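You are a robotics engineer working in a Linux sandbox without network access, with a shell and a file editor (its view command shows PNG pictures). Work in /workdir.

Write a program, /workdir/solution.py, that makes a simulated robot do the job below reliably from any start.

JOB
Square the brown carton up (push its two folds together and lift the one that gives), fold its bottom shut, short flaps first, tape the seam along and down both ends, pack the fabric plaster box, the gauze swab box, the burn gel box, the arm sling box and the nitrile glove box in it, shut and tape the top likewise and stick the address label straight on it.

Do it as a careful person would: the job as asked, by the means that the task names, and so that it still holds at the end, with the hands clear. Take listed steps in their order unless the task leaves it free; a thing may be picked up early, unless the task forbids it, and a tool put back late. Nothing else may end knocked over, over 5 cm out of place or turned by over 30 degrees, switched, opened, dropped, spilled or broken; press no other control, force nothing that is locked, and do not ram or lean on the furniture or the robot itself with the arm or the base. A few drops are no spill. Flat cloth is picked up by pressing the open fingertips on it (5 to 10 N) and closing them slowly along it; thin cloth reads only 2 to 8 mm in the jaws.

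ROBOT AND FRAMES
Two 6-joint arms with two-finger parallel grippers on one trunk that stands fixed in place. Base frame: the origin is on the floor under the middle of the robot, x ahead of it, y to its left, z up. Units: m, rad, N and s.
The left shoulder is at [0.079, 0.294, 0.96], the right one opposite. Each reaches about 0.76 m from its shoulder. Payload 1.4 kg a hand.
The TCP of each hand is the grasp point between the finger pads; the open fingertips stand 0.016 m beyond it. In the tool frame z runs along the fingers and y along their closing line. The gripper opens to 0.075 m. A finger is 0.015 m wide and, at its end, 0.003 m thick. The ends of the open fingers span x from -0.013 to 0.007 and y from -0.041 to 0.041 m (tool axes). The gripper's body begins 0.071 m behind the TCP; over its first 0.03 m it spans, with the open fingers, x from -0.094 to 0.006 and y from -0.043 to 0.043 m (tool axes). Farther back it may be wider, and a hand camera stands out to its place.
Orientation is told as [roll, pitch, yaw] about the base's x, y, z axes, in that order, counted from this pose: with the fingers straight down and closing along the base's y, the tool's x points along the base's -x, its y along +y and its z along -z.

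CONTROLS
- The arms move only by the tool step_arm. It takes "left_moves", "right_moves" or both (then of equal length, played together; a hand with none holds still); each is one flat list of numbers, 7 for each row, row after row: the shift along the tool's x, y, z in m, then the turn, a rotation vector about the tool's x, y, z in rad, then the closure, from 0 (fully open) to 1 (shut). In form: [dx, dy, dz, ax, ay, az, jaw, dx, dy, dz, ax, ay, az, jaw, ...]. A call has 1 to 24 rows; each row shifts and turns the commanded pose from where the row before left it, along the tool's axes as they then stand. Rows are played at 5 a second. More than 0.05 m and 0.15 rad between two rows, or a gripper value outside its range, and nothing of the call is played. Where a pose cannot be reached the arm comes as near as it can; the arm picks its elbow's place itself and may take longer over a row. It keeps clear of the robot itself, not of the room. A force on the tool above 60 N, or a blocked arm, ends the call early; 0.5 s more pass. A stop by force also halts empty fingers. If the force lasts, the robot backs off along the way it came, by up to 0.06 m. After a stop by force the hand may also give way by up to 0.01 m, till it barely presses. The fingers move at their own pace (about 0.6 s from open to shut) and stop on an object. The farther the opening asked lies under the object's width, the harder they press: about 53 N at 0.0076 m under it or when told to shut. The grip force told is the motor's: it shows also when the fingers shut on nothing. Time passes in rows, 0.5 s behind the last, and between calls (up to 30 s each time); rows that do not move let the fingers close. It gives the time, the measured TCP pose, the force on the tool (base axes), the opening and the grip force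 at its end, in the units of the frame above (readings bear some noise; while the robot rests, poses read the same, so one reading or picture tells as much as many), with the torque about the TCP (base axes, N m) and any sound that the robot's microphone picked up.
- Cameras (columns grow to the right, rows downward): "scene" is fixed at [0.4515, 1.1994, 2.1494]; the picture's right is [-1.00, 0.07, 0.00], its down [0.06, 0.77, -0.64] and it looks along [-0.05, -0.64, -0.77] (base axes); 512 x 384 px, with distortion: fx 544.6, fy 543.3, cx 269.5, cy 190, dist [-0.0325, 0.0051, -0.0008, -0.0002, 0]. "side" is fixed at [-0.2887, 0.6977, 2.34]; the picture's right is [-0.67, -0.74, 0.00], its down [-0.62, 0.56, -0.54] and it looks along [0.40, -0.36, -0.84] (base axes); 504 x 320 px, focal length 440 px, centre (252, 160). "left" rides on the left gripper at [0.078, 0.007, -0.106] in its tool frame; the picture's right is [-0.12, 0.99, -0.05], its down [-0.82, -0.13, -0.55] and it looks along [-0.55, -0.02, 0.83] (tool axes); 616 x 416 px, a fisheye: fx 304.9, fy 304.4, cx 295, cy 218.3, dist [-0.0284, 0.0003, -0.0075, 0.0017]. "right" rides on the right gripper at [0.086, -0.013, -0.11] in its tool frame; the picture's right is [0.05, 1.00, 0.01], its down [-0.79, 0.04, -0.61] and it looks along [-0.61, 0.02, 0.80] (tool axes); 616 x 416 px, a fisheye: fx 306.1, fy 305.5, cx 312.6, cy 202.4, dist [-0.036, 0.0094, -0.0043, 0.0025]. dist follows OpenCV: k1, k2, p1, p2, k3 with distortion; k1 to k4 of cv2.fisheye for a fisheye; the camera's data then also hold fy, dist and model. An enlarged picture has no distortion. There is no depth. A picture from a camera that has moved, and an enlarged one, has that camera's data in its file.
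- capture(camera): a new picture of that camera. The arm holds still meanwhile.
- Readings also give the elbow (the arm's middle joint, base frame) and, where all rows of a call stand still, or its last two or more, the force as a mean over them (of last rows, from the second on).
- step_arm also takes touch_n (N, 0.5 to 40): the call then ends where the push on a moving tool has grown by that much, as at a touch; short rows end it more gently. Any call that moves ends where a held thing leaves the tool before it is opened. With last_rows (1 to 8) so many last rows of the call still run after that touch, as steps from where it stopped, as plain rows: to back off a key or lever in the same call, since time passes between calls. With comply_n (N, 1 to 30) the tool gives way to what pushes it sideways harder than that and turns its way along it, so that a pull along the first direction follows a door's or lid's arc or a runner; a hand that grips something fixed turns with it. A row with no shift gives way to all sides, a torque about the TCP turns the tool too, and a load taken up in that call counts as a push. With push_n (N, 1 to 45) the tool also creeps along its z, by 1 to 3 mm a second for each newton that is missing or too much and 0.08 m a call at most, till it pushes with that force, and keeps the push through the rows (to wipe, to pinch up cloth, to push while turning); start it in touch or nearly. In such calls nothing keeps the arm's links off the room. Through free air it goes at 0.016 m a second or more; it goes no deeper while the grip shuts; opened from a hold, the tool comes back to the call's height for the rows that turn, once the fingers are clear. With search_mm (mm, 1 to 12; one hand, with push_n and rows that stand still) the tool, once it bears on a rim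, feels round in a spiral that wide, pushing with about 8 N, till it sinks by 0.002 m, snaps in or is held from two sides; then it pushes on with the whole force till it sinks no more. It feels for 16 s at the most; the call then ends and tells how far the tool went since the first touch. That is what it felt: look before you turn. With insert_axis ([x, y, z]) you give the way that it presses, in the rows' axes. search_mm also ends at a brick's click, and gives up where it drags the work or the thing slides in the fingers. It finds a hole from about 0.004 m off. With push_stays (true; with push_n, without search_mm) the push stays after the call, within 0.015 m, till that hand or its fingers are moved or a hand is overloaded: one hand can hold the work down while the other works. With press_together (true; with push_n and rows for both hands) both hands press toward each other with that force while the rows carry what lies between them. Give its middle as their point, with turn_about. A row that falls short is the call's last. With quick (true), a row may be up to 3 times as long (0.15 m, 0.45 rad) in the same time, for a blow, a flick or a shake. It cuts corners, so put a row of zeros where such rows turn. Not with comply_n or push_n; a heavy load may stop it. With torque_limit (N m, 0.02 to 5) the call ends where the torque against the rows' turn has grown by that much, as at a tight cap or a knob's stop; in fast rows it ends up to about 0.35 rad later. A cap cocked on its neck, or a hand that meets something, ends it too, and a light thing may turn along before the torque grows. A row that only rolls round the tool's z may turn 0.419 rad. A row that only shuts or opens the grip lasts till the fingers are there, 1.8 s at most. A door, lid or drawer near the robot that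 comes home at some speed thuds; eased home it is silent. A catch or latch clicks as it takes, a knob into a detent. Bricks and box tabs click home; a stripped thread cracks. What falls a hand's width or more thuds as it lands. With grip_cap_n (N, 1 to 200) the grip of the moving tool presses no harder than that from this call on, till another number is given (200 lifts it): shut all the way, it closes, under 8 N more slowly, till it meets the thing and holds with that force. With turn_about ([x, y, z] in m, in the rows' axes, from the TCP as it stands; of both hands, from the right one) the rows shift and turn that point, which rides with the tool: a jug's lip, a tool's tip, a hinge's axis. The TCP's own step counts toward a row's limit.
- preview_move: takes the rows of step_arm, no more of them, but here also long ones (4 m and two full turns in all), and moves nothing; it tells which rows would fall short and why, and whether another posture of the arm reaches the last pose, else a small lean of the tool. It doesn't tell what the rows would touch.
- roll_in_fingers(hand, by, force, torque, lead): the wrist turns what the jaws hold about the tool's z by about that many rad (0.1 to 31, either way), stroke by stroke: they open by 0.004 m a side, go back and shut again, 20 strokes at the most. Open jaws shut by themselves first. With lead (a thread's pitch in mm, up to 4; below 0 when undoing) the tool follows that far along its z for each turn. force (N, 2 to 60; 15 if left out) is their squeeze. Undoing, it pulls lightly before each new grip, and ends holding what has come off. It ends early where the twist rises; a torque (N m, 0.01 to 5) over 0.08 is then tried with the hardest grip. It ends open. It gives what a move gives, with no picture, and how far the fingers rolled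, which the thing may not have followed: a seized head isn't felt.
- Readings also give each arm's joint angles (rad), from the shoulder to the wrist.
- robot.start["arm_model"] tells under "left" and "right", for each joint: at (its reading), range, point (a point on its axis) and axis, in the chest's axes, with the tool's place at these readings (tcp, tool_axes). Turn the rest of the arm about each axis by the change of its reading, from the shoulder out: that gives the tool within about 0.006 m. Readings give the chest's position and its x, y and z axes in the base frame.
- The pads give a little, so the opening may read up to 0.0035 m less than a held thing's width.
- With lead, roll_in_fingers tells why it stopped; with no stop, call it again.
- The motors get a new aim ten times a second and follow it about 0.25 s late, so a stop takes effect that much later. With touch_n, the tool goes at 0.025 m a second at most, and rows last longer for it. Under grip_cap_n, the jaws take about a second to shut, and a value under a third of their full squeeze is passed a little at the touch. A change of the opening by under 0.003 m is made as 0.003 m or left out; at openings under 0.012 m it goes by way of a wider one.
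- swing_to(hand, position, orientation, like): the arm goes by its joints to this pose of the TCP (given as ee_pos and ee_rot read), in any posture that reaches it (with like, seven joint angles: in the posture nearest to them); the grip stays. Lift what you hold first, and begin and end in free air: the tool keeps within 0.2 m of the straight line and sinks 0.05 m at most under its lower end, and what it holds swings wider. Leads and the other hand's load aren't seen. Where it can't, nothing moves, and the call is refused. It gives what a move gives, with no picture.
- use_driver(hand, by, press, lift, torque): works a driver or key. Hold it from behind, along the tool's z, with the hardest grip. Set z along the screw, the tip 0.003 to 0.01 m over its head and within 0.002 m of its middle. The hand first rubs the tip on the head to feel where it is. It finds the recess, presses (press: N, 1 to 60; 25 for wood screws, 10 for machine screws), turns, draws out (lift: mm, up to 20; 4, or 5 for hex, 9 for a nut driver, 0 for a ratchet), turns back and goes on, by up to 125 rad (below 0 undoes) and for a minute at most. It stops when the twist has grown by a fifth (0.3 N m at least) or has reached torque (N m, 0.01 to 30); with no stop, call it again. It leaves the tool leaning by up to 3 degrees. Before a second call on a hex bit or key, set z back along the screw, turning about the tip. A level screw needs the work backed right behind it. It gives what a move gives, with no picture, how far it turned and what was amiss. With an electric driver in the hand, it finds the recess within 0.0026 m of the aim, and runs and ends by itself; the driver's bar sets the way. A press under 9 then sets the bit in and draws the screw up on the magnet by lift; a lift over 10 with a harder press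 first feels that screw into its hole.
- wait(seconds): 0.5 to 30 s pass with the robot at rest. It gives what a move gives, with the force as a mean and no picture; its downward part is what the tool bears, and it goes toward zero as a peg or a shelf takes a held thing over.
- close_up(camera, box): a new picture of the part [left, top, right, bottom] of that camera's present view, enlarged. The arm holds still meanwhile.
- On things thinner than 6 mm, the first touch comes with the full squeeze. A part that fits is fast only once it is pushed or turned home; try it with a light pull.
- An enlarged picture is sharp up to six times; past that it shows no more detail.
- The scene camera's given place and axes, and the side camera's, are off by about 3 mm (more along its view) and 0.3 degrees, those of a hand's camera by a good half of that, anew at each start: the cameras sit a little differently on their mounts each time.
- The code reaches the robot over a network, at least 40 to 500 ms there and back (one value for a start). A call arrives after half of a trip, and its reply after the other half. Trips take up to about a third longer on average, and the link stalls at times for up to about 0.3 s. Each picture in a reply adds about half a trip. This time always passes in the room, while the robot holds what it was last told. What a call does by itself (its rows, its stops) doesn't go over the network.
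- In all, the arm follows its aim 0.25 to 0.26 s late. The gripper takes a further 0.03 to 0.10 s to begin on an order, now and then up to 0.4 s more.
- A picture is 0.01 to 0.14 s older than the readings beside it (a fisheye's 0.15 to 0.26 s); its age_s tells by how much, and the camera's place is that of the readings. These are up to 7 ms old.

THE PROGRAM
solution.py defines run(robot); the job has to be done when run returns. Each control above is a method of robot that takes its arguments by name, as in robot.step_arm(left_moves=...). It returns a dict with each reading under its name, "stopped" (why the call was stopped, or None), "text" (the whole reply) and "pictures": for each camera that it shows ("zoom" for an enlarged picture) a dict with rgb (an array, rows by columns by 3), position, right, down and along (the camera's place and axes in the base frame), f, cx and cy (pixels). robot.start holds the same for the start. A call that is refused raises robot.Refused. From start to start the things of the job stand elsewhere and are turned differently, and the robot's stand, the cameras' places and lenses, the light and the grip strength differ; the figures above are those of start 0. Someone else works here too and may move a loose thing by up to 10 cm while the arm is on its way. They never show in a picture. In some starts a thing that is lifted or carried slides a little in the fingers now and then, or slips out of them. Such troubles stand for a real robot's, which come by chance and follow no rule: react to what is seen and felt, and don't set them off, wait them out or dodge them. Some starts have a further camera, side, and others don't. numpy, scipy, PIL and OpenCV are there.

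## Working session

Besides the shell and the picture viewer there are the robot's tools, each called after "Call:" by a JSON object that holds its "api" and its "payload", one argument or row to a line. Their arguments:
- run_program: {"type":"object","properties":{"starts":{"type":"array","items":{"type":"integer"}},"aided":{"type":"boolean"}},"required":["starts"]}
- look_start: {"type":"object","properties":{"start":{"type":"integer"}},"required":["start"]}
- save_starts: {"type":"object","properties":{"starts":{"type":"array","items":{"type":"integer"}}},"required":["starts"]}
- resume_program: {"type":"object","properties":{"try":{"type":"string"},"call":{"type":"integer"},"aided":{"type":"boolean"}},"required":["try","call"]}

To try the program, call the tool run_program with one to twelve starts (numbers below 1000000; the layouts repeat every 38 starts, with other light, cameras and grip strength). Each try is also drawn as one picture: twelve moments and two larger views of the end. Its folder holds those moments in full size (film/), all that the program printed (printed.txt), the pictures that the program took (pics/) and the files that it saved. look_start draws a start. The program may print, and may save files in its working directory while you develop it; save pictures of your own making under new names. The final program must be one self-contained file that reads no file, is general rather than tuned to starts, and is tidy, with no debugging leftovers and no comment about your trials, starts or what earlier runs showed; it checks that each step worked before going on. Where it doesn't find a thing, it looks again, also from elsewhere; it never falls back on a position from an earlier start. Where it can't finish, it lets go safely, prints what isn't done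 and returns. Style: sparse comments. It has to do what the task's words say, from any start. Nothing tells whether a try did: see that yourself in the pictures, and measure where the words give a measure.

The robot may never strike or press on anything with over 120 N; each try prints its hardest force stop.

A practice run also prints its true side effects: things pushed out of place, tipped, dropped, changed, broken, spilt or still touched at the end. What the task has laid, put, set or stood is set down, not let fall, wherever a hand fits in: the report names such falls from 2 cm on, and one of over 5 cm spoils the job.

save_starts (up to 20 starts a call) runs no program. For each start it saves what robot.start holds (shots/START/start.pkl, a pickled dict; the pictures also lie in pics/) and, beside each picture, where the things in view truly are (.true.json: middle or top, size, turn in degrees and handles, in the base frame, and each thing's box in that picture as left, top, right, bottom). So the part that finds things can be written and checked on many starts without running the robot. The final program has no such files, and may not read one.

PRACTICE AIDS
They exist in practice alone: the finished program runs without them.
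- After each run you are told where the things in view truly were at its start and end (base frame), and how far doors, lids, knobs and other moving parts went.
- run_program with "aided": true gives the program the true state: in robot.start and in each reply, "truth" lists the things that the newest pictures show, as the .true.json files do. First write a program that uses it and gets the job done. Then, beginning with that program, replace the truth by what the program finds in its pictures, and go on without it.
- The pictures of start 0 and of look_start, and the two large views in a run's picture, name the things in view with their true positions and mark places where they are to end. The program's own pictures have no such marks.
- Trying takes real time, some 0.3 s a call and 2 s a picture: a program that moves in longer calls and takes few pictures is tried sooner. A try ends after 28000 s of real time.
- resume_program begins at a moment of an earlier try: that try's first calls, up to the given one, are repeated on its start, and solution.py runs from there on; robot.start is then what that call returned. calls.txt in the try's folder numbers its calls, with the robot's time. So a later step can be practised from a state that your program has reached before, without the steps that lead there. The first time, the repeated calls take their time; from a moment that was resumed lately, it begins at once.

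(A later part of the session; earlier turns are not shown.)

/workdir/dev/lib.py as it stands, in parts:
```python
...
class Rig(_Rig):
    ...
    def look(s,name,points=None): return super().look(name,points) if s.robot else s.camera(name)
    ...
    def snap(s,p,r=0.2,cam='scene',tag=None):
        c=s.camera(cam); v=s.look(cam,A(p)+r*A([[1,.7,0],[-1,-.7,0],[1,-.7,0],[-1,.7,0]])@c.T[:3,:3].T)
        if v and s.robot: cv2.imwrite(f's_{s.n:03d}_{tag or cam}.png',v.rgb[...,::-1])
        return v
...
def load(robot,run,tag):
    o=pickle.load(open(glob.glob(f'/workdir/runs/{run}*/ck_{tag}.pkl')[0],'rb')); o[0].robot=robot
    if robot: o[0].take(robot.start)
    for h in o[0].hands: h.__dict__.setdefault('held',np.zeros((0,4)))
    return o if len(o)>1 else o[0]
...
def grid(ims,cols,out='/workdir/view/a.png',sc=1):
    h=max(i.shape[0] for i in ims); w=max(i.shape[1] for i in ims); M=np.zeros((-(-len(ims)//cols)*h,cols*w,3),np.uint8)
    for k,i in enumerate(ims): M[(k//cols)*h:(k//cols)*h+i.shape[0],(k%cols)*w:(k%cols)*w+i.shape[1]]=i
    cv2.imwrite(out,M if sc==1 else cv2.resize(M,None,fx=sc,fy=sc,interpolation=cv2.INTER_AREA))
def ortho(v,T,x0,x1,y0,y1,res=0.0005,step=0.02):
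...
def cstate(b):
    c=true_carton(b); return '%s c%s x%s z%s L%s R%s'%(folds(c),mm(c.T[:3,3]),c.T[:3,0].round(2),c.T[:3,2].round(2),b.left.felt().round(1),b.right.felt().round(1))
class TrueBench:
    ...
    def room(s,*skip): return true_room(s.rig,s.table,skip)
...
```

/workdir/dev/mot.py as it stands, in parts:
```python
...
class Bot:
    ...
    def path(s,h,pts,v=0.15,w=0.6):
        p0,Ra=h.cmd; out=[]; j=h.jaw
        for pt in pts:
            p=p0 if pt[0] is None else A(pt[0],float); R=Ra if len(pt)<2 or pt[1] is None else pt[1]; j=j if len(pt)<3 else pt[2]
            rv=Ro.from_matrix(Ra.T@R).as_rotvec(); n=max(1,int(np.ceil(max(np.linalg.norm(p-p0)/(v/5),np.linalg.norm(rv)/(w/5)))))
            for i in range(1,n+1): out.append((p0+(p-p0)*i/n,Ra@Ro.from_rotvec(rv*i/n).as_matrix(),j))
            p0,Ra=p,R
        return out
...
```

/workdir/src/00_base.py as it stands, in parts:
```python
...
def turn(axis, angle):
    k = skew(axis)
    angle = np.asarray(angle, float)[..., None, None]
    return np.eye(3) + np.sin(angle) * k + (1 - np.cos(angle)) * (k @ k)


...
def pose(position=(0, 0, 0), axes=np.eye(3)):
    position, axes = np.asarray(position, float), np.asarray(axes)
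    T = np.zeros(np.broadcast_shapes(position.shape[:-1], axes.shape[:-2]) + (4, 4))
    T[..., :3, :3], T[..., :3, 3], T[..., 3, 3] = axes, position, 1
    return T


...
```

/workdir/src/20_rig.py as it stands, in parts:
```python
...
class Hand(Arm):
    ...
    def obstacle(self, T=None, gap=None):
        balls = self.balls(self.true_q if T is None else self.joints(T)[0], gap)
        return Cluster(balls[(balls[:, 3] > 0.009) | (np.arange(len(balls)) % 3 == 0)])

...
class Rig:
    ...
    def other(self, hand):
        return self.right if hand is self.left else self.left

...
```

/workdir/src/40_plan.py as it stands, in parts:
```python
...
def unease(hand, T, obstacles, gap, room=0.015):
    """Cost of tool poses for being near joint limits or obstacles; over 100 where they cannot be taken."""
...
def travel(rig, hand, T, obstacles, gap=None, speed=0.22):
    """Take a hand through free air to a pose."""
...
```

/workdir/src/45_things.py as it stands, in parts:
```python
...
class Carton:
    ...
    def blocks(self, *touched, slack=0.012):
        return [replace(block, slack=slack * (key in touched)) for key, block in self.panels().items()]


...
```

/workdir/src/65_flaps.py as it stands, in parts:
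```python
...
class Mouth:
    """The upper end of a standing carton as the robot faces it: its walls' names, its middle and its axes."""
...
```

```bash
cd /workdir && cat src/55_square.py src/60_carton.py src/65_flaps.py dev/lib.py; cat dev/dry
```

```text
# ---------------------------------------------------------------- squaring the carton

CREASE = 0.35
TIP_THICKNESS = 0.0032


def corner_first(push, side):
    """Tool axes that lead with the front corner of one fingertip."""
    x, y, z = (ANY_AXES.mT @ push).T * vec(1, side, 1)[:, None]
    return ANY_AXES[(x > 0.15) & (y > 0.15) & (z - 0.14 * y > 0.1)]


def fold_way(hand, stages, room, shear_tilt=0.0):
    """Poses that keep a fingertip's corner in a fold. At first the other finger rests on the table and sets its height."""
    k, side = (1 - hand.side) // 2, -hand.side
    height = stages[0].folds_at()[k, 2] - stages[0].folds_at()[0, 2] + 0.0035
    gap = max(height / 0.45 - 2 * TIP_THICKNESS, 0)
    stations = []
    for stage in stages:
        fold, opposite = stage.folds_at()[[k, 1 - k]]
        axes = corner_first(unit((opposite - fold) * (1, 1, k)), side)
        if stage is stages[0]:
            rise = side * axes[:, 2, 1]
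            axes = axes[(rise > 0.3 + 0.2 * (1 - k)) & (rise < 0.6) & (axes[:, 2, 0] < -0.05)]
        near = [Block(pose(fold), (0.03,) * 3)]
        stations.append((touching(fold, axes, (0.007, side * (gap / 2 + TIP_THICKNESS), 0.016)),
                         eased(room[:1] + stage.blocks(), 0.004) + room[1:] + TRUNK))
    way, cost = best_way(hand, stations, gap, room=0.008)
    gap = max(height / (side * way[0][2, 1]) - 2 * TIP_THICKNESS, 0) * k
    return [T[:3, :3] for T in way], gap, cost


def square(rig, bench, force=14.0, slide=0.075):
    flat, room = bench.carton, bench.room()
    along = flat.T[:3, 0]
    stages = [replace(flat, T=shifted(flat.T, along * slide * (1 - max(np.cos(shear), 0))), shear=shear)
              for shear in rad([2, 32, 60, 85, 108])]
    axes, corners = {}, {}
    for k, hand in enumerate(rig.hands):
        axes[hand], gap, cost = fold_way(hand, stages, room)
        rig.grip(hand, gap)
        corners[hand] = vec(0.007, -hand.side * (hand.gap / 2 + TIP_THICKNESS), 0.016)
        beside = touching(flat.folds_at()[k] - 0.008 * hand.side * along + 0.008 * Z, axes[hand][0], corners[hand])
        reach(rig, hand, beside, room + flat.blocks(), way=Z)

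    def aims(n, force, off=0.0, down=0.0, lift=0.0):
        folds = stages[n].folds_at()
        across = unit(folds[1] - folds[0])
        return {hand: [Aim(touching(fold - off * hand.side * along + lift * Z, axes[hand][n], corners[hand]), None,
                           force * hand.side * across - down * Z, corners[hand])] for hand, fold in zip(rig.hands, folds)}

    def span():
        return norm(np.subtract(*[at(hand.T, corners[hand]) for hand in rig.hands]))

    rig.corners = corners
    rig.move(aims(0, 0, 0.008, 4), speed=0.03)
    rig.move(aims(0, 6, 0, 3), speed=0.02)
    rig.move(aims(0, force), speed=0.02)
    for n in range(1, 5):
        lever = LENGTH * WIDTH * np.sin(stages[n].shear) / norm(np.subtract(*stages[n].folds_at()))
        rig.move(aims(n, force if n == 1 else CREASE / lever, lift=0.003), speed=0.06)
    left, right = rig.hands
    last = stages[-1]
    hinge, axis = at(last.T, (LENGTH / 2, WIDTH / 2, 0)), -last.T[:3, 2]
    fold = at(right.goal.T, corners[right])

    def bent(shear, down):
        place = hinge + turn(axis, rad(shear) - last.shear) @ (fold - hinge)
        return Aim(touching(place, axes[right][-1], corners[right]), None, -down * (Z + 0.2 * along), corners[right])

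    rig.go(right, bent(115, 5), speed=0.04)
    rig.go(left, left.goal.T)
    withdraw(rig, left, room + replace(last, shear=rad(135)).blocks(), way=0.3 * Z - along)
    rig.go(right, bent(125, 4), bent(136, 5), speed=0.04, rest=12)
    rig.go(right, bent(120, 1.5), bent(105, 1), bent(90, 0), speed=0.04)
    withdraw(rig, right, room + replace(last, shear=rad(85)).blocks(), way=Z + along)


# ---------------------------------------------------------------- turning the carton

def lowest(carton):
    return min(block.corners[:, 2].min() for block in carton.blocks())


def resting(carton, T, height):
    carton = replace(carton, T=T)
    return replace(carton, T=shifted(T, (height - lowest(carton)) * Z))


def end_wall(carton, hand):
    return max(("left", "right"), key=lambda name: carton.wall(name)[0][1, 1] * hand.side)


def clasp(hand, stages, room, spot):
    """Tool poses for open fingertips on an end wall, rocking on them from stage to stage, and their cost."""
    name = end_wall(stages[0], hand)
    rolls = np.array([roll for roll in np.arange(24) * np.pi / 12 if abs(np.sin(roll)) > 0.6])
    leans = np.arange(-0.45, 0.46, 0.15)
    edges = np.where(leans[:, None] > 0, vec(-0.007, 0, 0.016), vec(0.007, 0, 0.016))
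    holds = (pose((0, CARD / 2, 0), aim(-Y, X) @ turn(Z, rolls))[:, None] @ pose((0, 0, -0.016))
             @ pose(edges, turn(Y, leans)) @ pose(-edges))
    ways = np.array([shifted(stage.wall(name)[0], stage.T[:3, :3] @ spot) @ holds for stage in stages])
    rocking = 4 * (leans - leans[:, None]) ** 2
    total, trail = np.zeros(holds.shape[:2]), []
    for stage, T in zip(stages, ways):
        through = total[:, None] + rocking
        trail.append(through.argmin(axis=2))
        cost = unease(hand, T.reshape(-1, 4, 4), room + TRUNK + stage.blocks(name), OPEN_WIDTH)
        total = through.min(axis=2) + cost.reshape(total.shape)
    roll, lean = np.unravel_index(total.argmin(), total.shape)
    way = []
    for T, back in zip(ways[::-1], trail[::-1]):
        way.insert(0, T[roll, lean])
        lean = back[roll, lean]
    return way, total.min()


def turning_way(carton, T, table):
    shares = np.linspace(0, 1, 7)
    return [carton] + [resting(carton, B, table + 0.015) for B in between(carton.T, T, shares)] + [resting(carton, T, table)]


def carry(rig, stages, room, spot, force=6.0):
    ways = {hand: clasp(hand, stages, room, spot)[0] for hand in rig.hands}
    names = {hand: end_wall(stages[0], hand) for hand in rig.hands}

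    def aims(n, push, off=0.0):
        out = {hand: stages[n].wall(names[hand])[0][:3, 1] for hand in rig.hands}
        return {hand: Aim(shifted(ways[hand][n], off * out[hand]), OPEN_WIDTH, -push * out[hand]) for hand in rig.hands}

    def move(*steps, **how):
        return rig.move({hand: [step[hand] for step in steps] for hand in rig.hands}, **how)

    for hand, near in aims(0, 0, 0.025).items():
        travel(rig, hand, near.T, room + stages[0].blocks(), OPEN_WIDTH)
    move(aims(0, 0), aims(0, force), speed=0.04)
    for n in range(1, len(stages)):
        move(aims(n, force), speed=0.08, spin=0.35)
    move(aims(-1, 0), aims(-1, 0, 0.025), speed=0.04)


def carton_balls(carton):
    """Balls along the carton's outermost edges."""
    edges = [carton.flap(name, end) for name, end in product(WALLS, (BOTTOM, TOP))]
    return np.vstack([placed(T, string((-length / 2, 0, z), (length / 2, 0, z), 0.004, 7))
                      for T, length in edges for z in (0, FLAP)])


def rolling_way(hand, lying, standing, room):
    """Tool poses that stand a lying carton up: pinch the upper flap, lift, and roll half a turn about the slanting fingers."""
    end = BOTTOM if standing.T[2, 2] < 0 else TOP
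    name = max(WALLS, key=lambda wall: lying.wall(wall)[0][2, 1])
    best = (None, None, np.inf)
    for slant, flip in product(np.arange(-0.45, 0.46, 0.15), (0, np.pi)):
        hold = pose((0, 0, FLAP - 0.028), turn(Y, slant) @ DOWN @ turn(Z, flip))
        held = placed(inv(lying.flap(name, end, -0.2)[0] @ hold), carton_balls(lying.folded(end, **{name: -0.2})))
        ends, total = [], slant ** 2
        for carton, bends in ((lying, vec(0.25, 0.4, 0.55, 0.7, 0.85)), (standing, vec(0.25, 0.35, 0.45, 0.55, 0.65))):
            T = carton.flap(name, end, -bends)[0] @ hold
            cost = unease(hand, T, room + TRUNK, 0.05) + 4 * bends ** 2
            ends.append(T[cost.argmin()])
            total += cost.min()
        if total > min(best[2], 100):
            continue
        axes = hand.tool(np.linspace(*hand.joints(np.array(ends))[0], 13))[:, :3, :3]
        places = np.linspace(ends[0][:3, 3], ends[1][:3, 3], 13)
        for back, clear in product((0, 0.04, 0.08), (0.04, 0.08, 0.11)):
            way = pose(places - back * unit(ends[0][:3, 2] * (1, 1, 0)), axes)
            way[:, 2, 3] += np.maximum(lowest(lying) + clear - placed(way, held)[..., 2].min(axis=1), 0)
            free = clearance(placed(way, held), room + TRUNK, 0.04).min()
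            cost = total + unease(hand, way, room + TRUNK, 0).max() + 10 * (back + clear) + 10 * (1 - free / 0.04) ** 2
            if cost + 100 * (free < 0.01) < best[2]:
                best = ([ends[0], *way, ends[1]], at(lying.flap(name, end)[0], hold[:3, 3]), cost + 100 * (free < 0.01))
    return best


def stand_up(rig, bench, hand, standing):
    lying, room = bench.carton, bench.room()
    way, flap, _ = rolling_way(hand, lying, standing, room)
    before = pose(flap, way[0][:3, :3])
    reach(rig, hand, before, room + lying.blocks(), 0.06)
    rig.go(hand, Aim(between(before, way[0], 0.5), 0.03), Aim(way[0], 0.014), speed=0.03)
    print(rig.grip(hand, 0, 30))
    for k in (1, 4, 7, 10):
        rig.go(hand, *way[k:k + 3 + (k == 10)], speed=0.1, spin=0.5)
    rig.go(hand, Aim(way[-1], None, -1.5 * Z), speed=0.04)
    rig.go(hand, way[-1])
    rig.grip(hand, 0.05)
    withdraw(rig, hand, room + standing.blocks())


# ---------------------------------------------------------------- flaps

SHANK, HEEL_DIP = vec(-0.008, 0, -0.004), rad(48)
FLAT = np.pi / 2


class Mouth:
    """The upper end of a standing carton as the robot faces it: its walls' names, its middle and its axes."""

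    def __init__(self, carton):
        self.end = TOP if carton.T[2, 2] > 0 else BOTTOM
        self.right, self.left = sorted(("left", "right"), key=lambda name: carton.wall(name)[0][:3, 1] @ (-0.5, 1, 0))
        self.along = unit(carton.T[:3, 0] * (1, 1, 0)) * (1 if self.left == "right" else -1)
        self.out = np.cross(self.along, Z)
        self.near, self.far = sorted(("front", "back"), key=lambda name: carton.wall(name)[0][:3, 1] @ self.out)
        self.middle = np.mean([carton.flap(name, self.end)[0][:3, 3] for name in (self.near, self.far)], axis=0) + CARD / 2 * Z
        self.carton = carton

    def place(self, along=0.0, out=0.0, up=0.0):
        return self.middle + along * self.along + out * self.out + up * Z

    def folded(self, short, near, far):
        return self.carton.folded(self.end, left=short, right=short, **{self.near: near, self.far: far})

    def flaps(self, *names):
        return [(name, self.end) for name in names or WALLS]


def dipped(direction, dip):
    return direction * np.cos(dip) - Z * np.sin(dip)


def on_flap(flap, axes, out):
    """Poses of shut fingers that bear on a flap's outer face or, reaching over it, on its edge."""
    T = touching(at(flap, (0, 0, out)), axes)
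    balls = placed(inv(flap) @ T, tool_balls(0)[np.r_[:24, len(FINGER):len(FINGER) + 24]])
    beyond = np.maximum(balls[..., 2] - FLAP, 0)
    sunk = np.where(beyond < balls[..., 3], np.sqrt(np.abs(balls[..., 3] ** 2 - beyond ** 2)) - balls[..., 1], 0).max(axis=1)
    return shifted(T, (sunk[:, None] + CARD / 2) * flap[:3, 1])[sunk < 0.035]


def feasible(way, cost, what):
    if cost >= 100:
        raise Failed("there is no room to " + what)
    return way


def fold_short_flaps(rig, bench):
    """Both at once, so that the carton stays put, and far past flat, since they spring back."""
    mouth, room = Mouth(bench.carton), bench.room()
    folds, ways = rad(np.arange(-15, 136, 15)), {}
    for hand, name in zip(rig.hands, (mouth.left, mouth.right)):
        fence = Block(pose(mouth.place(-0.1 * hand.side, 0, 0.25), aim(Z, mouth.along)), (0.2, 0.6, 0.42))
        flaps = mouth.carton.flap(name, mouth.end, folds)[0]
        stations = [(on_flap(flap, facing(-flap[:3, 1], 1.1 + max(1.2 - fold, 0)), np.interp(fold, (1.3, 2.1), (0.064, 0.044))),
                     [*room, *TRUNK, fence, *mouth.folded(fold, 0, 0).blocks(*mouth.flaps(), slack=0.006)])
                    for flap, fold in zip(flaps, folds)]
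        way = feasible(*best_way(hand, stations, 0, room=0.012), "fold the short flaps")
        ways[hand] = [Aim(T, 0, -3.5 * (fold > 0) * flap[:3, 1]) for T, flap, fold in zip(way, flaps, folds)]
    for hand, way in ways.items():
        reach(rig, hand, way[0].T, room + mouth.carton.blocks(), 0)
    rig.lead({hand: way[1:] for hand, way in ways.items()}, 3)
    rig.call("wait", seconds=10)
    rig.move({hand: [goal.T for goal in way[:3:-1]] for hand, way in ways.items()}, 0.06)
    for hand in rig.hands:
        withdraw(rig, hand, room + mouth.folded(1.3, 0, 0).blocks())
    bench.find_carton(mouth.folded(1.35, 0, 0))


def edge_way(hand, mouth, name, folds, other, obstacles):
    """Aims that bear a long flap down with the fingers lying across its edge."""
    stations, inward = [], 1 if name == mouth.near else -1
    for fold in folds:
        carton = mouth.folded(FLAT, fold, other) if inward > 0 else mouth.folded(FLAT, max(fold, other), fold)
        edge = at(carton.flap(name, mouth.end)[0], FLAP * Z)
        T = touching(edge + 0.05 * Z, facing(dipped(mouth.out, max(fold - 0.7, 0)), 0.36), SHANK)
        for _ in range(8):
            T = shifted(T, -clearance(placed(T, tool_balls(0)), [carton.panels()[name, mouth.end]])[:, None] * Z)
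        stations.append((T, obstacles + TRUNK + carton.blocks(*mouth.flaps(name, mouth.near), slack=0.01)))
    way = feasible(*best_way(hand, stations, 0, room=0.01), "fold a long flap")
    leans = np.maximum(0.38 - folds / 3, 0) * (inward > 0)
    forces = np.minimum(0.35, folds - folds[0]) / (FLAP * np.sin(folds + leans))
    return [Aim(T, 0, force * dipped(mouth.out, FLAT - lean), SHANK) for T, lean, force in zip(way, leans, forces)]


def fold_long_flaps(rig, bench):
    """The right hand keeps the short flaps down, with its tips and its heel, till the far flap has passed over them."""
    left, right = rig.hands
    mouth, room = Mouth(bench.carton), bench.room()

    def over_short_flaps(up):
        return touching(mouth.place(0.06, -0.024, up), aim(dipped(mouth.along, HEEL_DIP), Z), (-0.006, 0, 0.016))

    folds = rad(vec(0, 15, 30, 45, 58))
    flaps = mouth.carton.flap(mouth.far, mouth.end, folds)[0]
    holds = inv(flaps[0]) @ pinches(at(flaps[0], 0.058 * Z) + 0.092 * mouth.along, mouth.out)
    cost = sum(unease(left, flap @ holds, [*room, *TRUNK, right.obstacle(over_short_flaps(0.07 * (fold > 0.8)), 0),
                                           *mouth.folded(1.8, 0, fold).blocks(*mouth.flaps(mouth.far))], CARD)
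               for flap, fold in zip(flaps, folds))
    way = feasible(flaps @ holds[cost.argmin()], cost.min(), "take hold of the far flap")
    reach(rig, left, way[0], room + mouth.carton.blocks(), 0.05)
    rig.grip(left, 0)
    reach(rig, right, over_short_flaps(0.035), room + mouth.carton.blocks(), 0, way=Z)
    rig.go(right, Aim(over_short_flaps(-0.011), 0, -1.5 * Z), speed=0.04)
    rig.go(left, *[Aim(T, 0, -3 * Z) for T in way[1:4]], speed=0.05, spin=0.3)
    begun = mouth.folded(FLAT, 0, 0.8).blocks()
    withdraw(rig, right, room + begun, way=Z)

    mouth = Mouth(bench.find_carton(mouth.folded(FLAT, 0, 0.8)))
    aims = edge_way(right, mouth, mouth.near, rad(np.arange(0, 91, 10)), 0.8, room + [left.obstacle()])
    reach(rig, right, shifted(aims[0].T, 0.012 * Z), room + begun, way=Z)
    rig.go(left, Aim(way[4], 0, -3 * Z), speed=0.05, rest=10)
    rig.go(left, Aim(way[3], 0, -3 * Z), speed=0.05)
    rig.lead({right: aims + aims[-1:],
              left: [Aim(way[3], 0, -3 * Z - goal.push * (0.6, 0.6, 0)) for goal in aims + aims[-1:]]}, 3)
    rig.go(left, way[3])
    rig.grip(left, 0.025)
    withdraw(rig, left, room + mouth.folded(FLAT, FLAT, 0.6).blocks())
    rig.go(right, *[goal.T for goal in aims[:2:-1]], shifted(aims[3].T, 0.03 * Z), speed=0.05)
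    bench.find_carton(mouth.folded(FLAT, 0.9, 0.55))


def crease_far_flap(rig, bench):
    mouth, room, right = Mouth(bench.carton), bench.room(), rig.right
    aims = edge_way(right, mouth, mouth.far, np.linspace(mouth.carton.folds[mouth.far, mouth.end], FLAT, 7), 0.9, room)
    reach(rig, right, shifted(aims[0].T, 0.012 * Z), room + mouth.carton.blocks(), 0, way=Z)
    rig.lead({right: aims + aims[-1:]}, 3)
    rig.call("wait", seconds=6)
    rig.go(right, *[goal.T for goal in aims[::-1]], speed=0.05)
    withdraw(rig, right, room + mouth.carton.blocks(), way=Z)
    bench.find_carton(mouth.folded(FLAT, 0.92, 0.92))
import glob, os, pickle, time, sys, json
for _f in sorted(glob.glob('/workdir/src/[0-9]*.py')): exec(compile(open(_f).read(),_f,'exec'))
np.set_printoptions(precision=3,suppress=True,linewidth=200)
A=np.array
_Rig=Rig
class Rig(_Rig):
    def __init__(s,robot):
        s.n=0; s.T={}; s.fresh=[]; s.t=0; s.take(robot.start); super().__init__(robot)
    def take(s,r):
        s.t=r.get('t',s.t)
        if r.get('truth'):
            s.fresh=[t['name'] for t in r['truth']]
            s.T.update({t['name'].replace('brown carton ',''):t for t in r['truth']})
        for k in r:
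            if 'sound' in k or 'heard' in k: print('  SOUND',s.n,k,r[k])
    def look(s,name,points=None): return super().look(name,points) if s.robot else s.camera(name)
    def call(s,name,**k):
        if s.robot is None:
            s.n+=1
            for h in s.hands:
                if name=='swing_to' and k['hand']==h.name: h.order=pose(k['position']+h.shift,Rotation.from_euler('xyz',k['orientation']).as_matrix()@DOWN)
                if h.name+'_moves' in k: h.gap=(1-k[h.name+'_moves'][-1])*OPEN_WIDTH
                h.q=h.joints(h.order)[0]-h.heading*h.stiction+(h.weight(h.q)-h.torques(h.q,h.goal.point,h.goal.push))/STIFFNESS; h.told=h.tool(h.q)
            return {'stopped':None}
        try: r=super().call(name,**k)
        except s.robot.Refused as e: print('  refused',name,e); raise
        s.n+=1; s.take(r)
        if 't' in r: s.last={a:b for a,b in r.items() if a not in('pictures','truth')}
        if r['stopped']: print('  stopped',s.n,r['stopped'])
        if TR and name=='step_arm' and s.n>=TR['after']:
            n=s.n; txt=TR['fn']() if TR['fn'] else ''
            for cam in TR['cams']:
                c=s.camera(cam); p=TR['p']() if callable(TR['p']) else TR['p']
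                v=s.look(cam,A(p)+TR['r']*A([[1,.7,0],[-1,-.7,0],[1,-.7,0],[-1,.7,0]])@c.T[:3,:3].T) if cam in s.fixed else s.look(cam)
                im=cv2.resize((255*(v.rgb[...,::-1]/255.)**.7).astype(np.uint8),(TR['w'],TR['w']*3//4),interpolation=cv2.INTER_AREA); cv2.putText(im,str(n),(2,12),0,.45,(0,255,255),1); TR['ims'].append(im)
            if txt: print(n,txt)
            globals()['MOST_ROWS']=TR['rows']
            if len(TR['ims'])>=TR['most']: untrace(); raise Failed('trace done')
        return r
    def move(s,ways,*a_,**k):
        for h,w in ways.items():
            q,m=h.joints(A([a.T if isinstance(a,Aim) else a for a in w]))
            if m.min()<0: print('  ! limit',h.name,m.argmin(),len(m),q[m.argmin()].round(2),m.min().round(2))
        return super().move(ways,*a_,**k)
    def snap(s,p,r=0.2,cam='scene',tag=None):
        c=s.camera(cam); v=s.look(cam,A(p)+r*A([[1,.7,0],[-1,-.7,0],[1,-.7,0],[-1,.7,0]])@c.T[:3,:3].T)
        if v and s.robot: cv2.imwrite(f's_{s.n:03d}_{tag or cam}.png',v.rgb[...,::-1])
        return v
    def ang(s):
        return ' '.join(''.join(w[0] for w in n.split()[:2])+'=%d'%t['now'] for n,t in sorted(s.T.items()) if 'now' in t and t['name'] in s.fresh)
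    def save(s,tag,*more):
        if s.robot is None: return
        rb=s.robot; s.robot=None; pickle.dump((s,*more),open(f'ck_{tag}.pkl','wb')); s.robot=rb; print('CK',tag,os.path.basename(os.getcwd()),'call',s.n)
def load(robot,run,tag):
    o=pickle.load(open(glob.glob(f'/workdir/runs/{run}*/ck_{tag}.pkl')[0],'rb')); o[0].robot=robot
    if robot: o[0].take(robot.start)
    for h in o[0].hands: h.__dict__.setdefault('held',np.zeros((0,4)))
    return o if len(o)>1 else o[0]
def tpose(t): return pose(t['centre'],turn(Z,rad(t['yaw'])))
def wire(im,v,T,size,col=(0,255,255),sc=1):
    c=A(list(product((-.5,.5),repeat=3)))
    for i in range(8):
        for j in range(i):
            if np.abs(c[i]-c[j]).sum()==1:
                uv=v.pixels(at(T,np.linspace(c[i],c[j],6)*size)); cv2.polylines(im,[(((uv+.5)*sc-.5)*8).astype(np.int32)],False,col,1,cv2.LINE_AA,3)
def grid(ims,cols,out='/workdir/view/a.png',sc=1):
    h=max(i.shape[0] for i in ims); w=max(i.shape[1] for i in ims); M=np.zeros((-(-len(ims)//cols)*h,cols*w,3),np.uint8)
    for k,i in enumerate(ims): M[(k//cols)*h:(k//cols)*h+i.shape[0],(k%cols)*w:(k%cols)*w+i.shape[1]]=i
    cv2.imwrite(out,M if sc==1 else cv2.resize(M,None,fx=sc,fy=sc,interpolation=cv2.INTER_AREA))
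def ortho(v,T,x0,x1,y0,y1,res=0.0005,step=0.02):
    xs=np.arange(x0,x1,res); ys=np.arange(y1,y0,-res); P=np.stack([*np.meshgrid(xs,ys),np.zeros((len(ys),len(xs)))],-1)
    uv=v.pixels(at(T,P)).astype(np.float32); im=cv2.remap(v.rgb[...,::-1],uv[...,0],uv[...,1],cv2.INTER_LINEAR)
    im=(255*(im/255.)**0.6).astype(np.uint8)
    if step:
        for x in np.arange(np.ceil(x0/step),x1/step)*step:
            cv2.putText(im,'%d'%round(x*1000),(int((x-x0)/res)-10,10),0,0.35,(0,255,255),1)
            for y in np.arange(np.ceil(y0/step),y1/step)*step: cv2.circle(im,(round((x-x0)/res),round((y1-y)/res)),1,(0,255,255),-1)
        for y in np.arange(np.ceil(y0/step),y1/step)*step: cv2.putText(im,'%d'%round(y*1000),(0,int((y1-y)/res)+4),0,0.35,(0,255,255),1)
    return im
BOXN=['fabric plaster box','gauze swab box','burn gel box','arm sling box','nitrile glove box']
def true_carton(b,look=True):
    P={}
    if look and b.robot is None: return b.lastc
    if look:
        p=getattr(b,'lastc',None); p=A(b.T['brown carton']['centre']) if p is None else p.T[:3,3]
        for cam in b.fixed:
            b.fresh=[]; b.look(cam,p+0.25*A([[1,.7,0],[-1,-.7,0],[1,-.7,0],[-1,.7,0]])@b.fixed[cam].T[:3,:3].T); P.update({n:t for n,t in b.T.items() if t['name'] in b.fresh})
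        for cam in (*b.fixed,'left','right'):
            if sum(n.endswith('flap') for n in P)<3: b.fresh=[]; b.look(cam); P.update({n:t for n,t in b.T.items() if t['name'] in b.fresh})
        if sum(n.endswith('flap') for n in P)<2: print('  no truth'); return b.lastc
    else: P={n:t for n,t in b.T.items() if t['name'] in b.fresh}
    sh=[t['now'] if n[0]!='b' else 180-t['now'] for n,t in P.items() if n.endswith('wall')]
    c=Carton(np.eye(4),rad(sh[0]) if sh else np.pi/2); a=[];w=[]
    for n,t in b.T.items():
        if n.endswith('flap'): c.folds[n.split()[0],TOP if 'top' in n else BOTTOM]=rad(t['now'])
    for n,t in P.items():
        if n=='brown carton': a.append(c.wall('front')[0][:3,3]); w.append(t['centre'])
        elif n.endswith('wall'): a.append(c.wall(n.split()[0])[0][:3,3]); w.append(t['centre'])
        elif n.endswith('flap'):
            F=c.flap(n.split()[0],TOP if 'top' in n else BOTTOM)[0]; a+=[F[:3,3],at(F,(0,0,FLAP/2))]; w+=[t['pivot'],t['centre']]
    a,w=A(a),A(w); Rm,e=Rotation.align_vectors(w-w.mean(0),a-a.mean(0)); Rm=Rm.as_matrix()
    c.T=pose(w.mean(0)-Rm@a.mean(0),Rm)
    if e/np.sqrt(len(a))>0.002: print('  true_carton resid',e/np.sqrt(len(a)),len(a))
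    b.lastc=c
    return c
def true_room(b,zt,skip=()):
    out=[Block(pose((0.75,0,zt-0.05)),(1.0,2,0.1))]
    if 'red tape gun' in b.T and 'red tape gun' not in skip: out+=gun_blocks(tpose(b.T['red tape gun']))
    if 'address label' in b.T and 'label feeder' not in b.T: out.append(Block(tpose(b.T['address label'])@pose((0,.035,-.0375)),vec(.12,.118,.075)))
    for n in BOXN+['label feeder']:
        if n in b.T and n not in skip: out.append(Block(tpose(b.T[n]),A(b.T[n]['size'])))
    if 'carton leaflet' in b.T:
        t=b.T['carton leaflet']; out.append(Block(tpose(t),A(t['size'])*(1,.5,1)))
    return out
def folds(c): return 'sh=%d '%np.degrees(c.shear)+' '.join('%s%s=%d'%(n[0],'bt'[e>0],np.degrees(a)) for (n,e),a in sorted(c.folds.items(),key=lambda k:k[0][::-1]) if abs(a)>0.04)
def draw_balls(v,balls,gam=0.55):
    im=(255*(v.rgb[...,::-1]/255.)**gam).astype(np.uint8); m=np.zeros(im.shape[:2],np.uint8)
    for p in balls:
        d=(p[:3]-v.T[:3,3])@v.T[:3,2]
        if d>0.03: cv2.circle(m,tuple((v.pixels(p[:3])*8).astype(int)),int(8*v.f[0]*p[3]/d),1,-1,8,3)
    cv2.drawContours(im,cv2.findContours(m,cv2.RETR_EXTERNAL,1)[0],-1,(0,255,255),1); return im
TR={}
def trace(p,r=0.3,cams=('scene',),fn=None,rows=24,w=320,after=0,most=99):
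    TR.update(p=p,r=r,cams=cams,fn=fn,w=w,after=after,rows=rows,most=most); TR.setdefault('ims',[]); globals()['MOST_ROWS']=24 if after else rows
def untrace(cols=5):
    if TR.get('ims'): grid(TR['ims'],cols); grid(TR['ims'],cols,'trace.png')
    TR.clear(); globals()['MOST_ROWS']=24
def mm(v): return (np.asarray(v)*1000).round().astype(int)
def cstate(b):
    c=true_carton(b); return '%s c%s x%s z%s L%s R%s'%(folds(c),mm(c.T[:3,3]),c.T[:3,0].round(2),c.T[:3,2].round(2),b.left.felt().round(1),b.right.felt().round(1))
class TrueBench:
    def __init__(s,b,start):
        s.rig=b; s.start=start
        for f in glob.glob(f'/workdir/shots/{start%38}/pics/*.true.json'):
            j=json.load(open(f))
            for t in (j if isinstance(j,list) else j.get('things',j)): b.T.setdefault(t['name'].replace('brown carton ',''),t)
        b.fresh=[t['name'] for t in b.T.values()]; s.carton=true_carton(b,False); s.table=np.median([b.T[n]['foot_top_z'][0] for n in BOXN if n in b.T])
    def room(s,*skip): return true_room(s.rig,s.table,skip)
    def find_carton(s,expected=None,**k):
        if s.rig.robot is None: s.rig.lastc=expected or s.carton
        s.carton=true_carton(s.rig); return s.carton
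def here(): return int(os.getcwd().split('start')[-1])
def why(h,way,obs,gap=None):
    out=[]
    for k,T in enumerate(way):
        o=obs[k] if isinstance(obs[0],list) else obs
        q,m=h.joints(T); B=h.balls(q,gap); d=[(x.distance(B[:,:3])-B[:,3]) for x in o]; i=int(np.argmin([x.min() for x in d]))
        out.append('z%s J%d:%.2f o%d/b%d:%d'%(T[:3,2].round(1),np.minimum(q-LOW,HIGH-q).argmin()+1,m,i,d[i].argmin(),d[i].min()*1000))
    print(h.name,' | '.join(out))
#!/bin/sh
cd /workdir/view && python3 -c "import sys; sys.path.insert(0,'/workdir'); import solution; solution.run(None)"
```

```bash
cd /workdir && cp solution.py dev/x_tape1.py && cat runs/059_start30/printed.txt | tail -30 && sed -n 295,335p runs/059_start30/calls.txt | cut -c1-150 && cat > solution.py <<'E'
import sys; sys.path.insert(0,'/workdir/dev')
from lib import *
def run(robot):
    b,w,G,g,g0=load(robot,'059_start30','half'); c=w.carton; room=w.room('red tape gun'); L,R=b.hands; m=Mouth(c)
    ims=[]
    def add(v): ims.append(cv2.resize((255*(v.rgb[...,::-1]/255.)**.6).astype(np.uint8),(533,380)))
    d=m.along; top=m.middle; P=at(inv(G),ROLLER)
    def gun(s,h,th,push=(0,0)):
        th=rad(th); u=-Z*np.cos(th)-d*np.sin(th)
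        return Aim(pose(top+s*d+h*Z,aim(-m.out,u))@pose(-ROLLER)@G,None,push[0]*d+push[1]*Z,P)
    for cam in b.fixed: add(b.snap(top-.06*d,.12,cam))
    add(b.look('right'))
    print([ (n,t) for n,t in b.T.items() if 'tape' in n])
    b.go(R,gun(.03,.012,-5,(1,-7)),speed=.03)
    for cam in b.fixed: add(b.snap(top-.03*d,.15,cam))
    add(b.look('right'))
    print(cstate(b))
    print([ (n,t) for n,t in b.T.items() if 'tape' in n]); print(R.T@inv(G))
    grid(ims,3)
E
```

```text
held sh=89 bb=90 fb=85 lb=90 rb=90 [382 -70 870] [-0.34  0.94 -0.  ] L [ 1.1  2.2 15.2] R [-0.3  2.4] [-171    5  -48]
[-4  1 -5]
  SOUND 300 heard rip
up sh=89 bb=90 fb=85 lb=90 rb=90 [382 -70 870] [-0.34  0.94 -0.  ] L [ 1.1  2.2 15.1] R [-2.8 -1.3] [-128    2   -9]
corner sh=89 bb=90 fb=85 lb=90 rb=90 [382 -70 870] [-0.34  0.94 -0.  ] L [ 1.1  2.2 15.1] R [-0.2  0.2] [-106    8   27]
top sh=89 bb=90 fb=85 lb=90 rb=90 [382 -70 870] [-0.34  0.94 -0.  ] L [ 1.1  2.2 15.1] R [-0.3  1.6] [-89   9  27]
top sh=89 bb=90 fb=90 lb=90 rb=90 [378 -72 870] [-0.33  0.94  0.  ] L [ 0.6  1.9 15.6] R [-0.5  4.4] [-81   6  21]
top sh=89 bb=90 fb=90 lb=90 rb=90 [377 -72 870] [-0.34  0.94  0.  ] L [ 0.6  1.9 15.5] R [-1.   8.3] [-68   8  23]
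top sh=89 bb=90 fb=90 lb=90 rb=90 [377 -72 870] [-0.34  0.94  0.  ] L [ 0.6  1.9 15.5] R [-1.1  8.6] [-36   7  23]
  SOUND 327 heard snap, rip
free sh=89 bb=90 fb=90 lb=89 rb=89 [380 -71 870] [-0.33  0.94  0.  ] L [-0.1 -0.1  0.5] R [-0.8  7.6] [-35   7  23]
CK half 059_start30 call 332
295 337.6 s close_up
296 337.7 s close_up
297 337.8 s close_up
298 340.5 s step_arm
299 341.9 s step_arm
300 343.2 s step_arm
301 344.2 s step_arm
302 344.3 s close_up
303 344.4 s close_up
304 344.5 s close_up
305 346.2 s step_arm
306 346.2 s close_up
307 346.3 s close_up
308 346.4 s close_up
309 347.7 s step_arm
310 347.7 s close_up
311 347.8 s close_up
312 347.9 s close_up
313 349.0 s step_arm
314 349.0 s close_up
315 349.1 s close_up
316 349.3 s close_up
317 350.7 s step_arm
318 350.8 s close_up
319 350.9 s close_up
320 351.0 s close_up
321 352.6 s step_arm
322 352.7 s close_up
323 352.8 s close_up
324 352.9 s close_up
325 355.8 s step_arm
326 357.9 s step_arm
327 363.0 s step_arm
328 363.1 s close_up
329 363.2 s close_up
330 363.3 s close_up
331 363.4 s close_up
332 363.5 s close_up
```

Call:
{"api": "resume_program", "payload": {
  "try": "059_start30",
  "call": 332,
  "aided": true
}}

```text
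start 30: the program ran to its end; ended at 368 s after 9 calls; force stops 0; side effects: rc gun is still touched; picture: runs/060_start30/film.png
truly, at the start (base frame, m): brown carton middle [0.361, -0.005, 0.746], turned -88.0 degrees; fabric plaster box middle [0.604, -0.515, 0.756], turned -148.0 degrees; brown carton inside top [0.317, -0.007, 0.823], turned -88.0 degrees; gauze swab box middle [0.336, 0.217, 0.762], turned -99.0 degrees; burn gel box middle [0.359, 0.325, 0.758], turned -162.0 degrees; arm sling box middle [0.453, 0.254, 0.758], turned -43.0 degrees; nitrile glove box middle [0.254, -0.473, 0.759], turned 69.0 degrees; address label middle [0.66, 0.171, 0.819], turned -98.0 degrees; red tape gun middle [0.393, -0.344, 0.773], turned -47.0 degrees; brown carton right bottom flap middle [0.282, -0.192, 0.748], turned to -0.0 degrees (shut 90.0, open 0.0); brown carton right wall middle [0.367, -0.19, 0.748], turned to 2.0 degrees (shut 90.0, open 0.0); brown carton back bottom flap middle [0.277, -0.157, 0.754], turned to 0.0 degrees (shut 90.0, open 0.0); brown carton back wall middle [0.366, -0.155, 0.754], turned to 178.0 degrees (shut 90.0, open 0.0); brown carton back top flap middle [0.455, -0.152, 0.754], turned to 0.0 degrees (shut 90.0, open 0.0)
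truly, at the end (base frame, m): brown carton middle [0.455, -0.044, 0.87], turned 110.0 degrees; fabric plaster box middle [0.604, -0.515, 0.756], turned -148.0 degrees; brown carton inside top [0.383, -0.07, 0.915], turned 110.0 degrees; gauze swab box middle [0.334, 0.222, 0.762], turned -98.0 degrees; burn gel box middle [0.359, 0.325, 0.758], turned -162.0 degrees; arm sling box middle [0.453, 0.254, 0.758], turned -43.0 degrees; nitrile glove box middle [0.254, -0.473, 0.759], turned 69.0 degrees; address label middle [0.66, 0.171, 0.819], turned -98.0 degrees; red tape gun middle [0.396, -0.093, 1.07], turned 87.0 degrees; brown carton front bottom flap middle [0.419, -0.057, 0.921], turned to 89.8 degrees (shut 90.0, open 0.0); brown carton back bottom flap middle [0.346, -0.081, 0.921], turned to 90.3 degrees (shut 90.0, open 0.0); brown carton left bottom flap middle [0.408, -0.138, 0.917], turned to 90.0 degrees (shut 90.0, open 0.0); brown carton right bottom flap middle [0.357, 0.001, 0.917], turned to 90.0 degrees (shut 90.0, open 0.0); brown carton back wall middle [0.31, -0.094, 0.87], turned to 90.9 degrees (shut 90.0, open 0.0); brown carton left wall middle [0.42, -0.174, 0.87], turned to 89.1 degrees (shut 90.0, open 0.0); brown carton right wall middle [0.345, 0.037, 0.87], turned to 89.1 degrees (shut 90.0, open 0.0)
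truly, parts that move: brown carton right bottom flap turns from 90 (shut) to 0 (open) degrees: -0 at the start, -0 to 90 on the way, 90 at the end; brown carton right wall turns from 90 (shut) to 0 (open) degrees: 2 at the start, 2 to 89.1 on the way, 89.1 at the end; brown carton back bottom flap turns from 90 (shut) to 0 (open) degrees: 0 at the start, 0 to 90.3 on the way, 90.3 at the end; brown carton back wall turns from 90 (shut) to 0 (open) degrees: 178 at the start, 90.9 to 178 on the way, 90.9 at the end; brown carton back top flap turns from 90 (shut) to 0 (open) degrees: 0 at the start, 0 to 1.7 on the way, 1.7 at the end; brown carton front bottom flap turns from 90 (shut) to 0 (open) degrees: 43.4 at the start, 43.4 to 90.3 on the way, 89.8 at the end; brown carton left bottom flap turns from 90 (shut) to 0 (open) degrees: 87.3 at the start, 87.3 to 90 on the way, 90 at the end; brown carton left wall turns from 90 (shut) to 0 (open) degrees: 89 at the start, 89 to 89.1 on the way, 89.1 at the end
[('red tape gun', {'name': 'red tape gun', 'centre': [0.42, -0.16, 1.071], 'size': [0.307, 0.125, 0.058], 'yaw': 83.0, 'tilt': 93, 'foot_top_z': [0.911, 1.231], 'handles': [[0.413, -0.154, 1.165]]})]
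  SOUND 336 heard rip, rip
sh=89 bb=90 fb=89 lb=90 rb=90 c[383 -70 870] x[-0.34  0.94  0.  ] z[-0. -0. -1.] L[-0.  -0.1  0.2] R[3.1 1.3 6.4]
[('red tape gun', {'name': 'red tape gun', 'centre': [0.396, -0.093, 1.07], 'size': [0.307, 0.125, 0.058], 'yaw': 87.0, 'tilt': 93, 'foot_top_z': [0.909, 1.23], 'handles': [[0.389, -0.088, 1.164]]})]
[[-0.011  0.336 -0.942  0.394]
 [ 0.122 -0.934 -0.335 -0.093]
 [-0.992 -0.119 -0.031  1.072]
 [ 0.     0.     0.     1.   ]]
```

View /workdir/view/a.png

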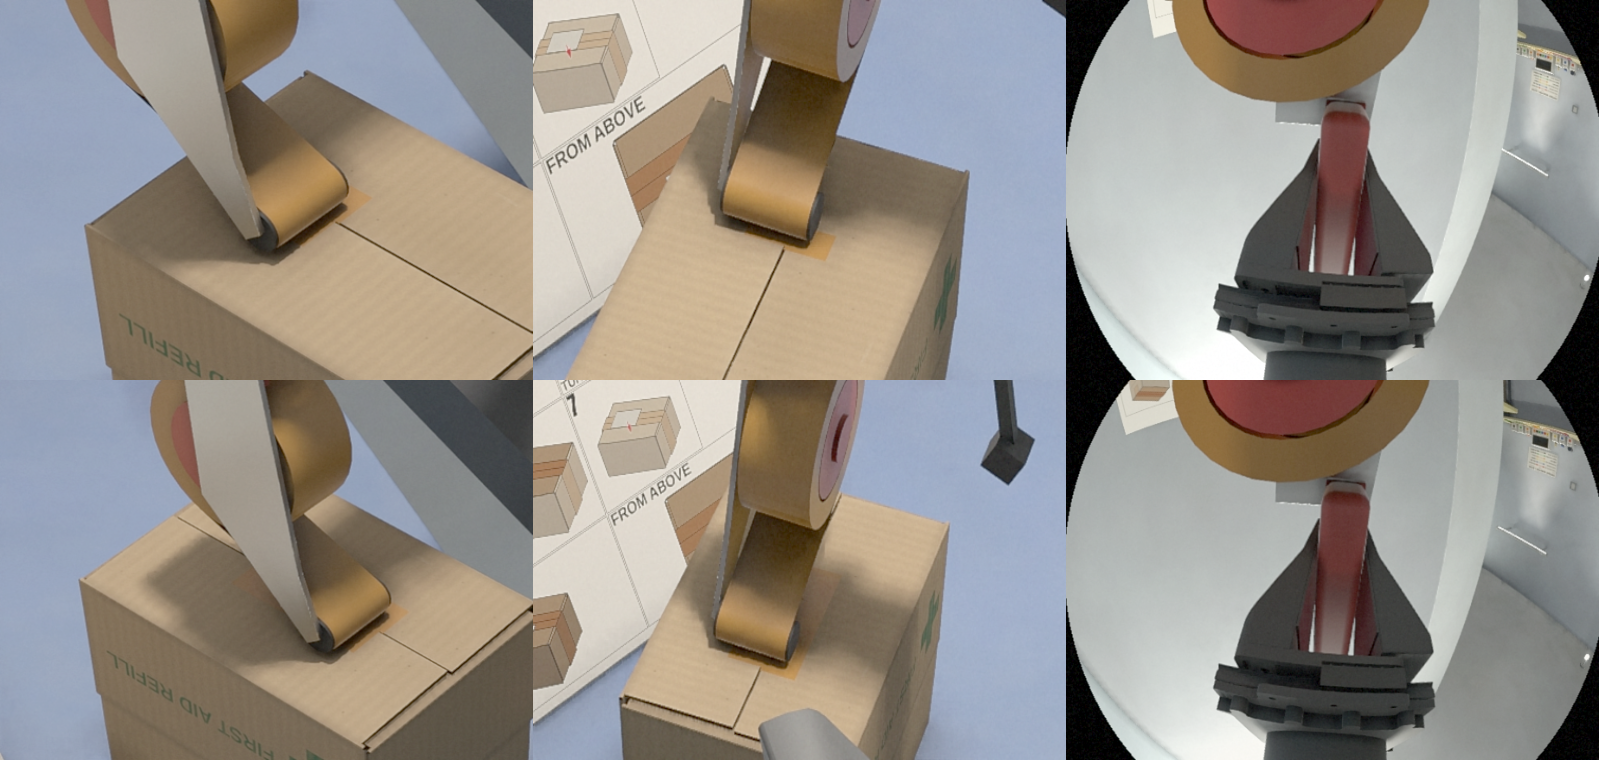

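```bash
cd /workdir && cat > solution.py <<'E'
import sys; sys.path.insert(0,'/workdir/dev')
from lib import *
def look_from(b,h,eye,p,obs):
    cams=pose(eye,aim(p-eye,Z)@turn(Z,np.arange(24)*np.pi/12)); T=cams@inv(h.mount)
    cost=unease(h,T,obs+TRUNK+[b.other(h).obstacle()],None); print(cost.min())
    if cost.min()<100: travel(b,h,T[cost.argmin()],obs); return True
def run(robot):
    b,w,G,g,g0=load(robot,'059_start30','half'); c=w.carton; room=w.room('red tape gun'); L,R=b.hands; m=Mouth(c)
    ims=[]
    def add(v): ims.append(cv2.resize((255*(v.rgb[...,::-1]/255.)**.6).astype(np.uint8),(533,380)))
    d=m.along; top=m.middle; P=at(inv(G),ROLLER); r=at(R.T,P)
    for eye in (r-.2*m.out+.05*d+.05*Z,r-.17*m.out+.1*d+.06*Z,r+.2*m.out+.1*d+.08*Z):
        if look_from(b,L,eye,r,room+c.blocks()):
            v=b.snap(r-.02*d,.07,'left'); add(v); ims.append(ortho(v,R.T@inv(G)@pose((0,0,.024*np.sign((r-eye)@m.out))),.06,.17,-.08,.015,.00025,.01))
    grid(ims,2)
E
dev/dry
```

```text
0.25325692246883497
0.0800177169389645
10000.0
```

Call:
{"api": "resume_program", "payload": {
  "try": "059_start30",
  "call": 332,
  "aided": true
}}

```text
start 30: the program ran to its end; ended at 374 s after 5 calls; force stops 0; side effects: rc gun is still touched; picture: runs/061_start30/film.png
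truly, at the start (base frame, m): brown carton middle [0.361, -0.005, 0.746], turned -88.0 degrees; fabric plaster box middle [0.604, -0.515, 0.756], turned -148.0 degrees; brown carton inside top [0.317, -0.007, 0.823], turned -88.0 degrees; gauze swab box middle [0.336, 0.217, 0.762], turned -99.0 degrees; burn gel box middle [0.359, 0.325, 0.758], turned -162.0 degrees; arm sling box middle [0.453, 0.254, 0.758], turned -43.0 degrees; nitrile glove box middle [0.254, -0.473, 0.759], turned 69.0 degrees; address label middle [0.66, 0.171, 0.819], turned -98.0 degrees; red tape gun middle [0.393, -0.344, 0.773], turned -47.0 degrees; brown carton right bottom flap middle [0.282, -0.192, 0.748], turned to -0.0 degrees (shut 90.0, open 0.0); brown carton right wall middle [0.367, -0.19, 0.748], turned to 2.0 degrees (shut 90.0, open 0.0); brown carton back bottom flap middle [0.277, -0.157, 0.754], turned to 0.0 degrees (shut 90.0, open 0.0); brown carton back wall middle [0.366, -0.155, 0.754], turned to 178.0 degrees (shut 90.0, open 0.0); brown carton back top flap middle [0.455, -0.152, 0.754], turned to 0.0 degrees (shut 90.0, open 0.0)
truly, at the end (base frame, m): brown carton middle [0.454, -0.044, 0.87], turned 110.0 degrees; fabric plaster box middle [0.604, -0.515, 0.756], turned -148.0 degrees; brown carton inside top [0.382, -0.07, 0.915], turned 110.0 degrees; gauze swab box middle [0.334, 0.222, 0.762], turned -98.0 degrees; burn gel box middle [0.359, 0.325, 0.758], turned -162.0 degrees; arm sling box middle [0.453, 0.254, 0.758], turned -43.0 degrees; nitrile glove box middle [0.254, -0.473, 0.759], turned 69.0 degrees; address label middle [0.66, 0.171, 0.819], turned -98.0 degrees; brown carton back bottom flap middle [0.344, -0.081, 0.921], turned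 to 90.2 degrees (shut 90.0, open 0.0); red tape gun middle [0.42, -0.16, 1.07], turned 85.0 degrees; brown carton front bottom flap middle [0.418, -0.057, 0.921], turned to 89.8 degrees (shut 90.0, open 0.0); brown carton right bottom flap middle [0.356, 0.0, 0.917], turned to 89.9 degrees (shut 90.0, open 0.0); brown carton back wall middle [0.308, -0.094, 0.87], turned to 90.9 degrees (shut 90.0, open 0.0); brown carton right wall middle [0.343, 0.036, 0.87], turned to 89.1 degrees (shut 90.0, open 0.0); brown carton back top flap middle [0.31, -0.093, 0.781], turned to 2.6 degrees (shut 90.0, open 0.0); brown carton right top flap middle [0.344, 0.036, 0.785], turned to -0.0 degrees (shut 90.0, open 0.0)
truly, parts that move: brown carton right bottom flap turns from 90 (shut) to 0 (open) degrees: -0 at the start, -0 to 89.9 on the way, 89.9 at the end; brown carton right wall turns from 90 (shut) to 0 (open) degrees: 2 at the start, 2 to 89.1 on the way, 89.1 at the end; brown carton back bottom flap turns from 90 (shut) to 0 (open) degrees: 0 at the start, 0 to 90.2 on the way, 90.2 at the end; brown carton back wall turns from 90 (shut) to 0 (open) degrees: 178 at the start, 90.9 to 178 on the way, 90.9 at the end; brown carton back top flap turns from 90 (shut) to 0 (open) degrees: 0 at the start, 0 to 2.7 on the way, 2.6 at the end; brown carton left bottom flap turns from 90 (shut) to 0 (open) degrees: 89.9 at the start, 89.9 to 89.9 on the way, 89.9 at the end; brown carton front bottom flap turns from 90 (shut) to 0 (open) degrees: 90 at the start, 89.8 to 90 on the way, 89.8 at the end; brown carton front top flap turns from 90 (shut) to 0 (open) degrees: -1.1 at the start, -1.1 to -1.1 on the way, -1.1 at the end
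0.25325692246883497
0.0800177169389645
10000.0
```

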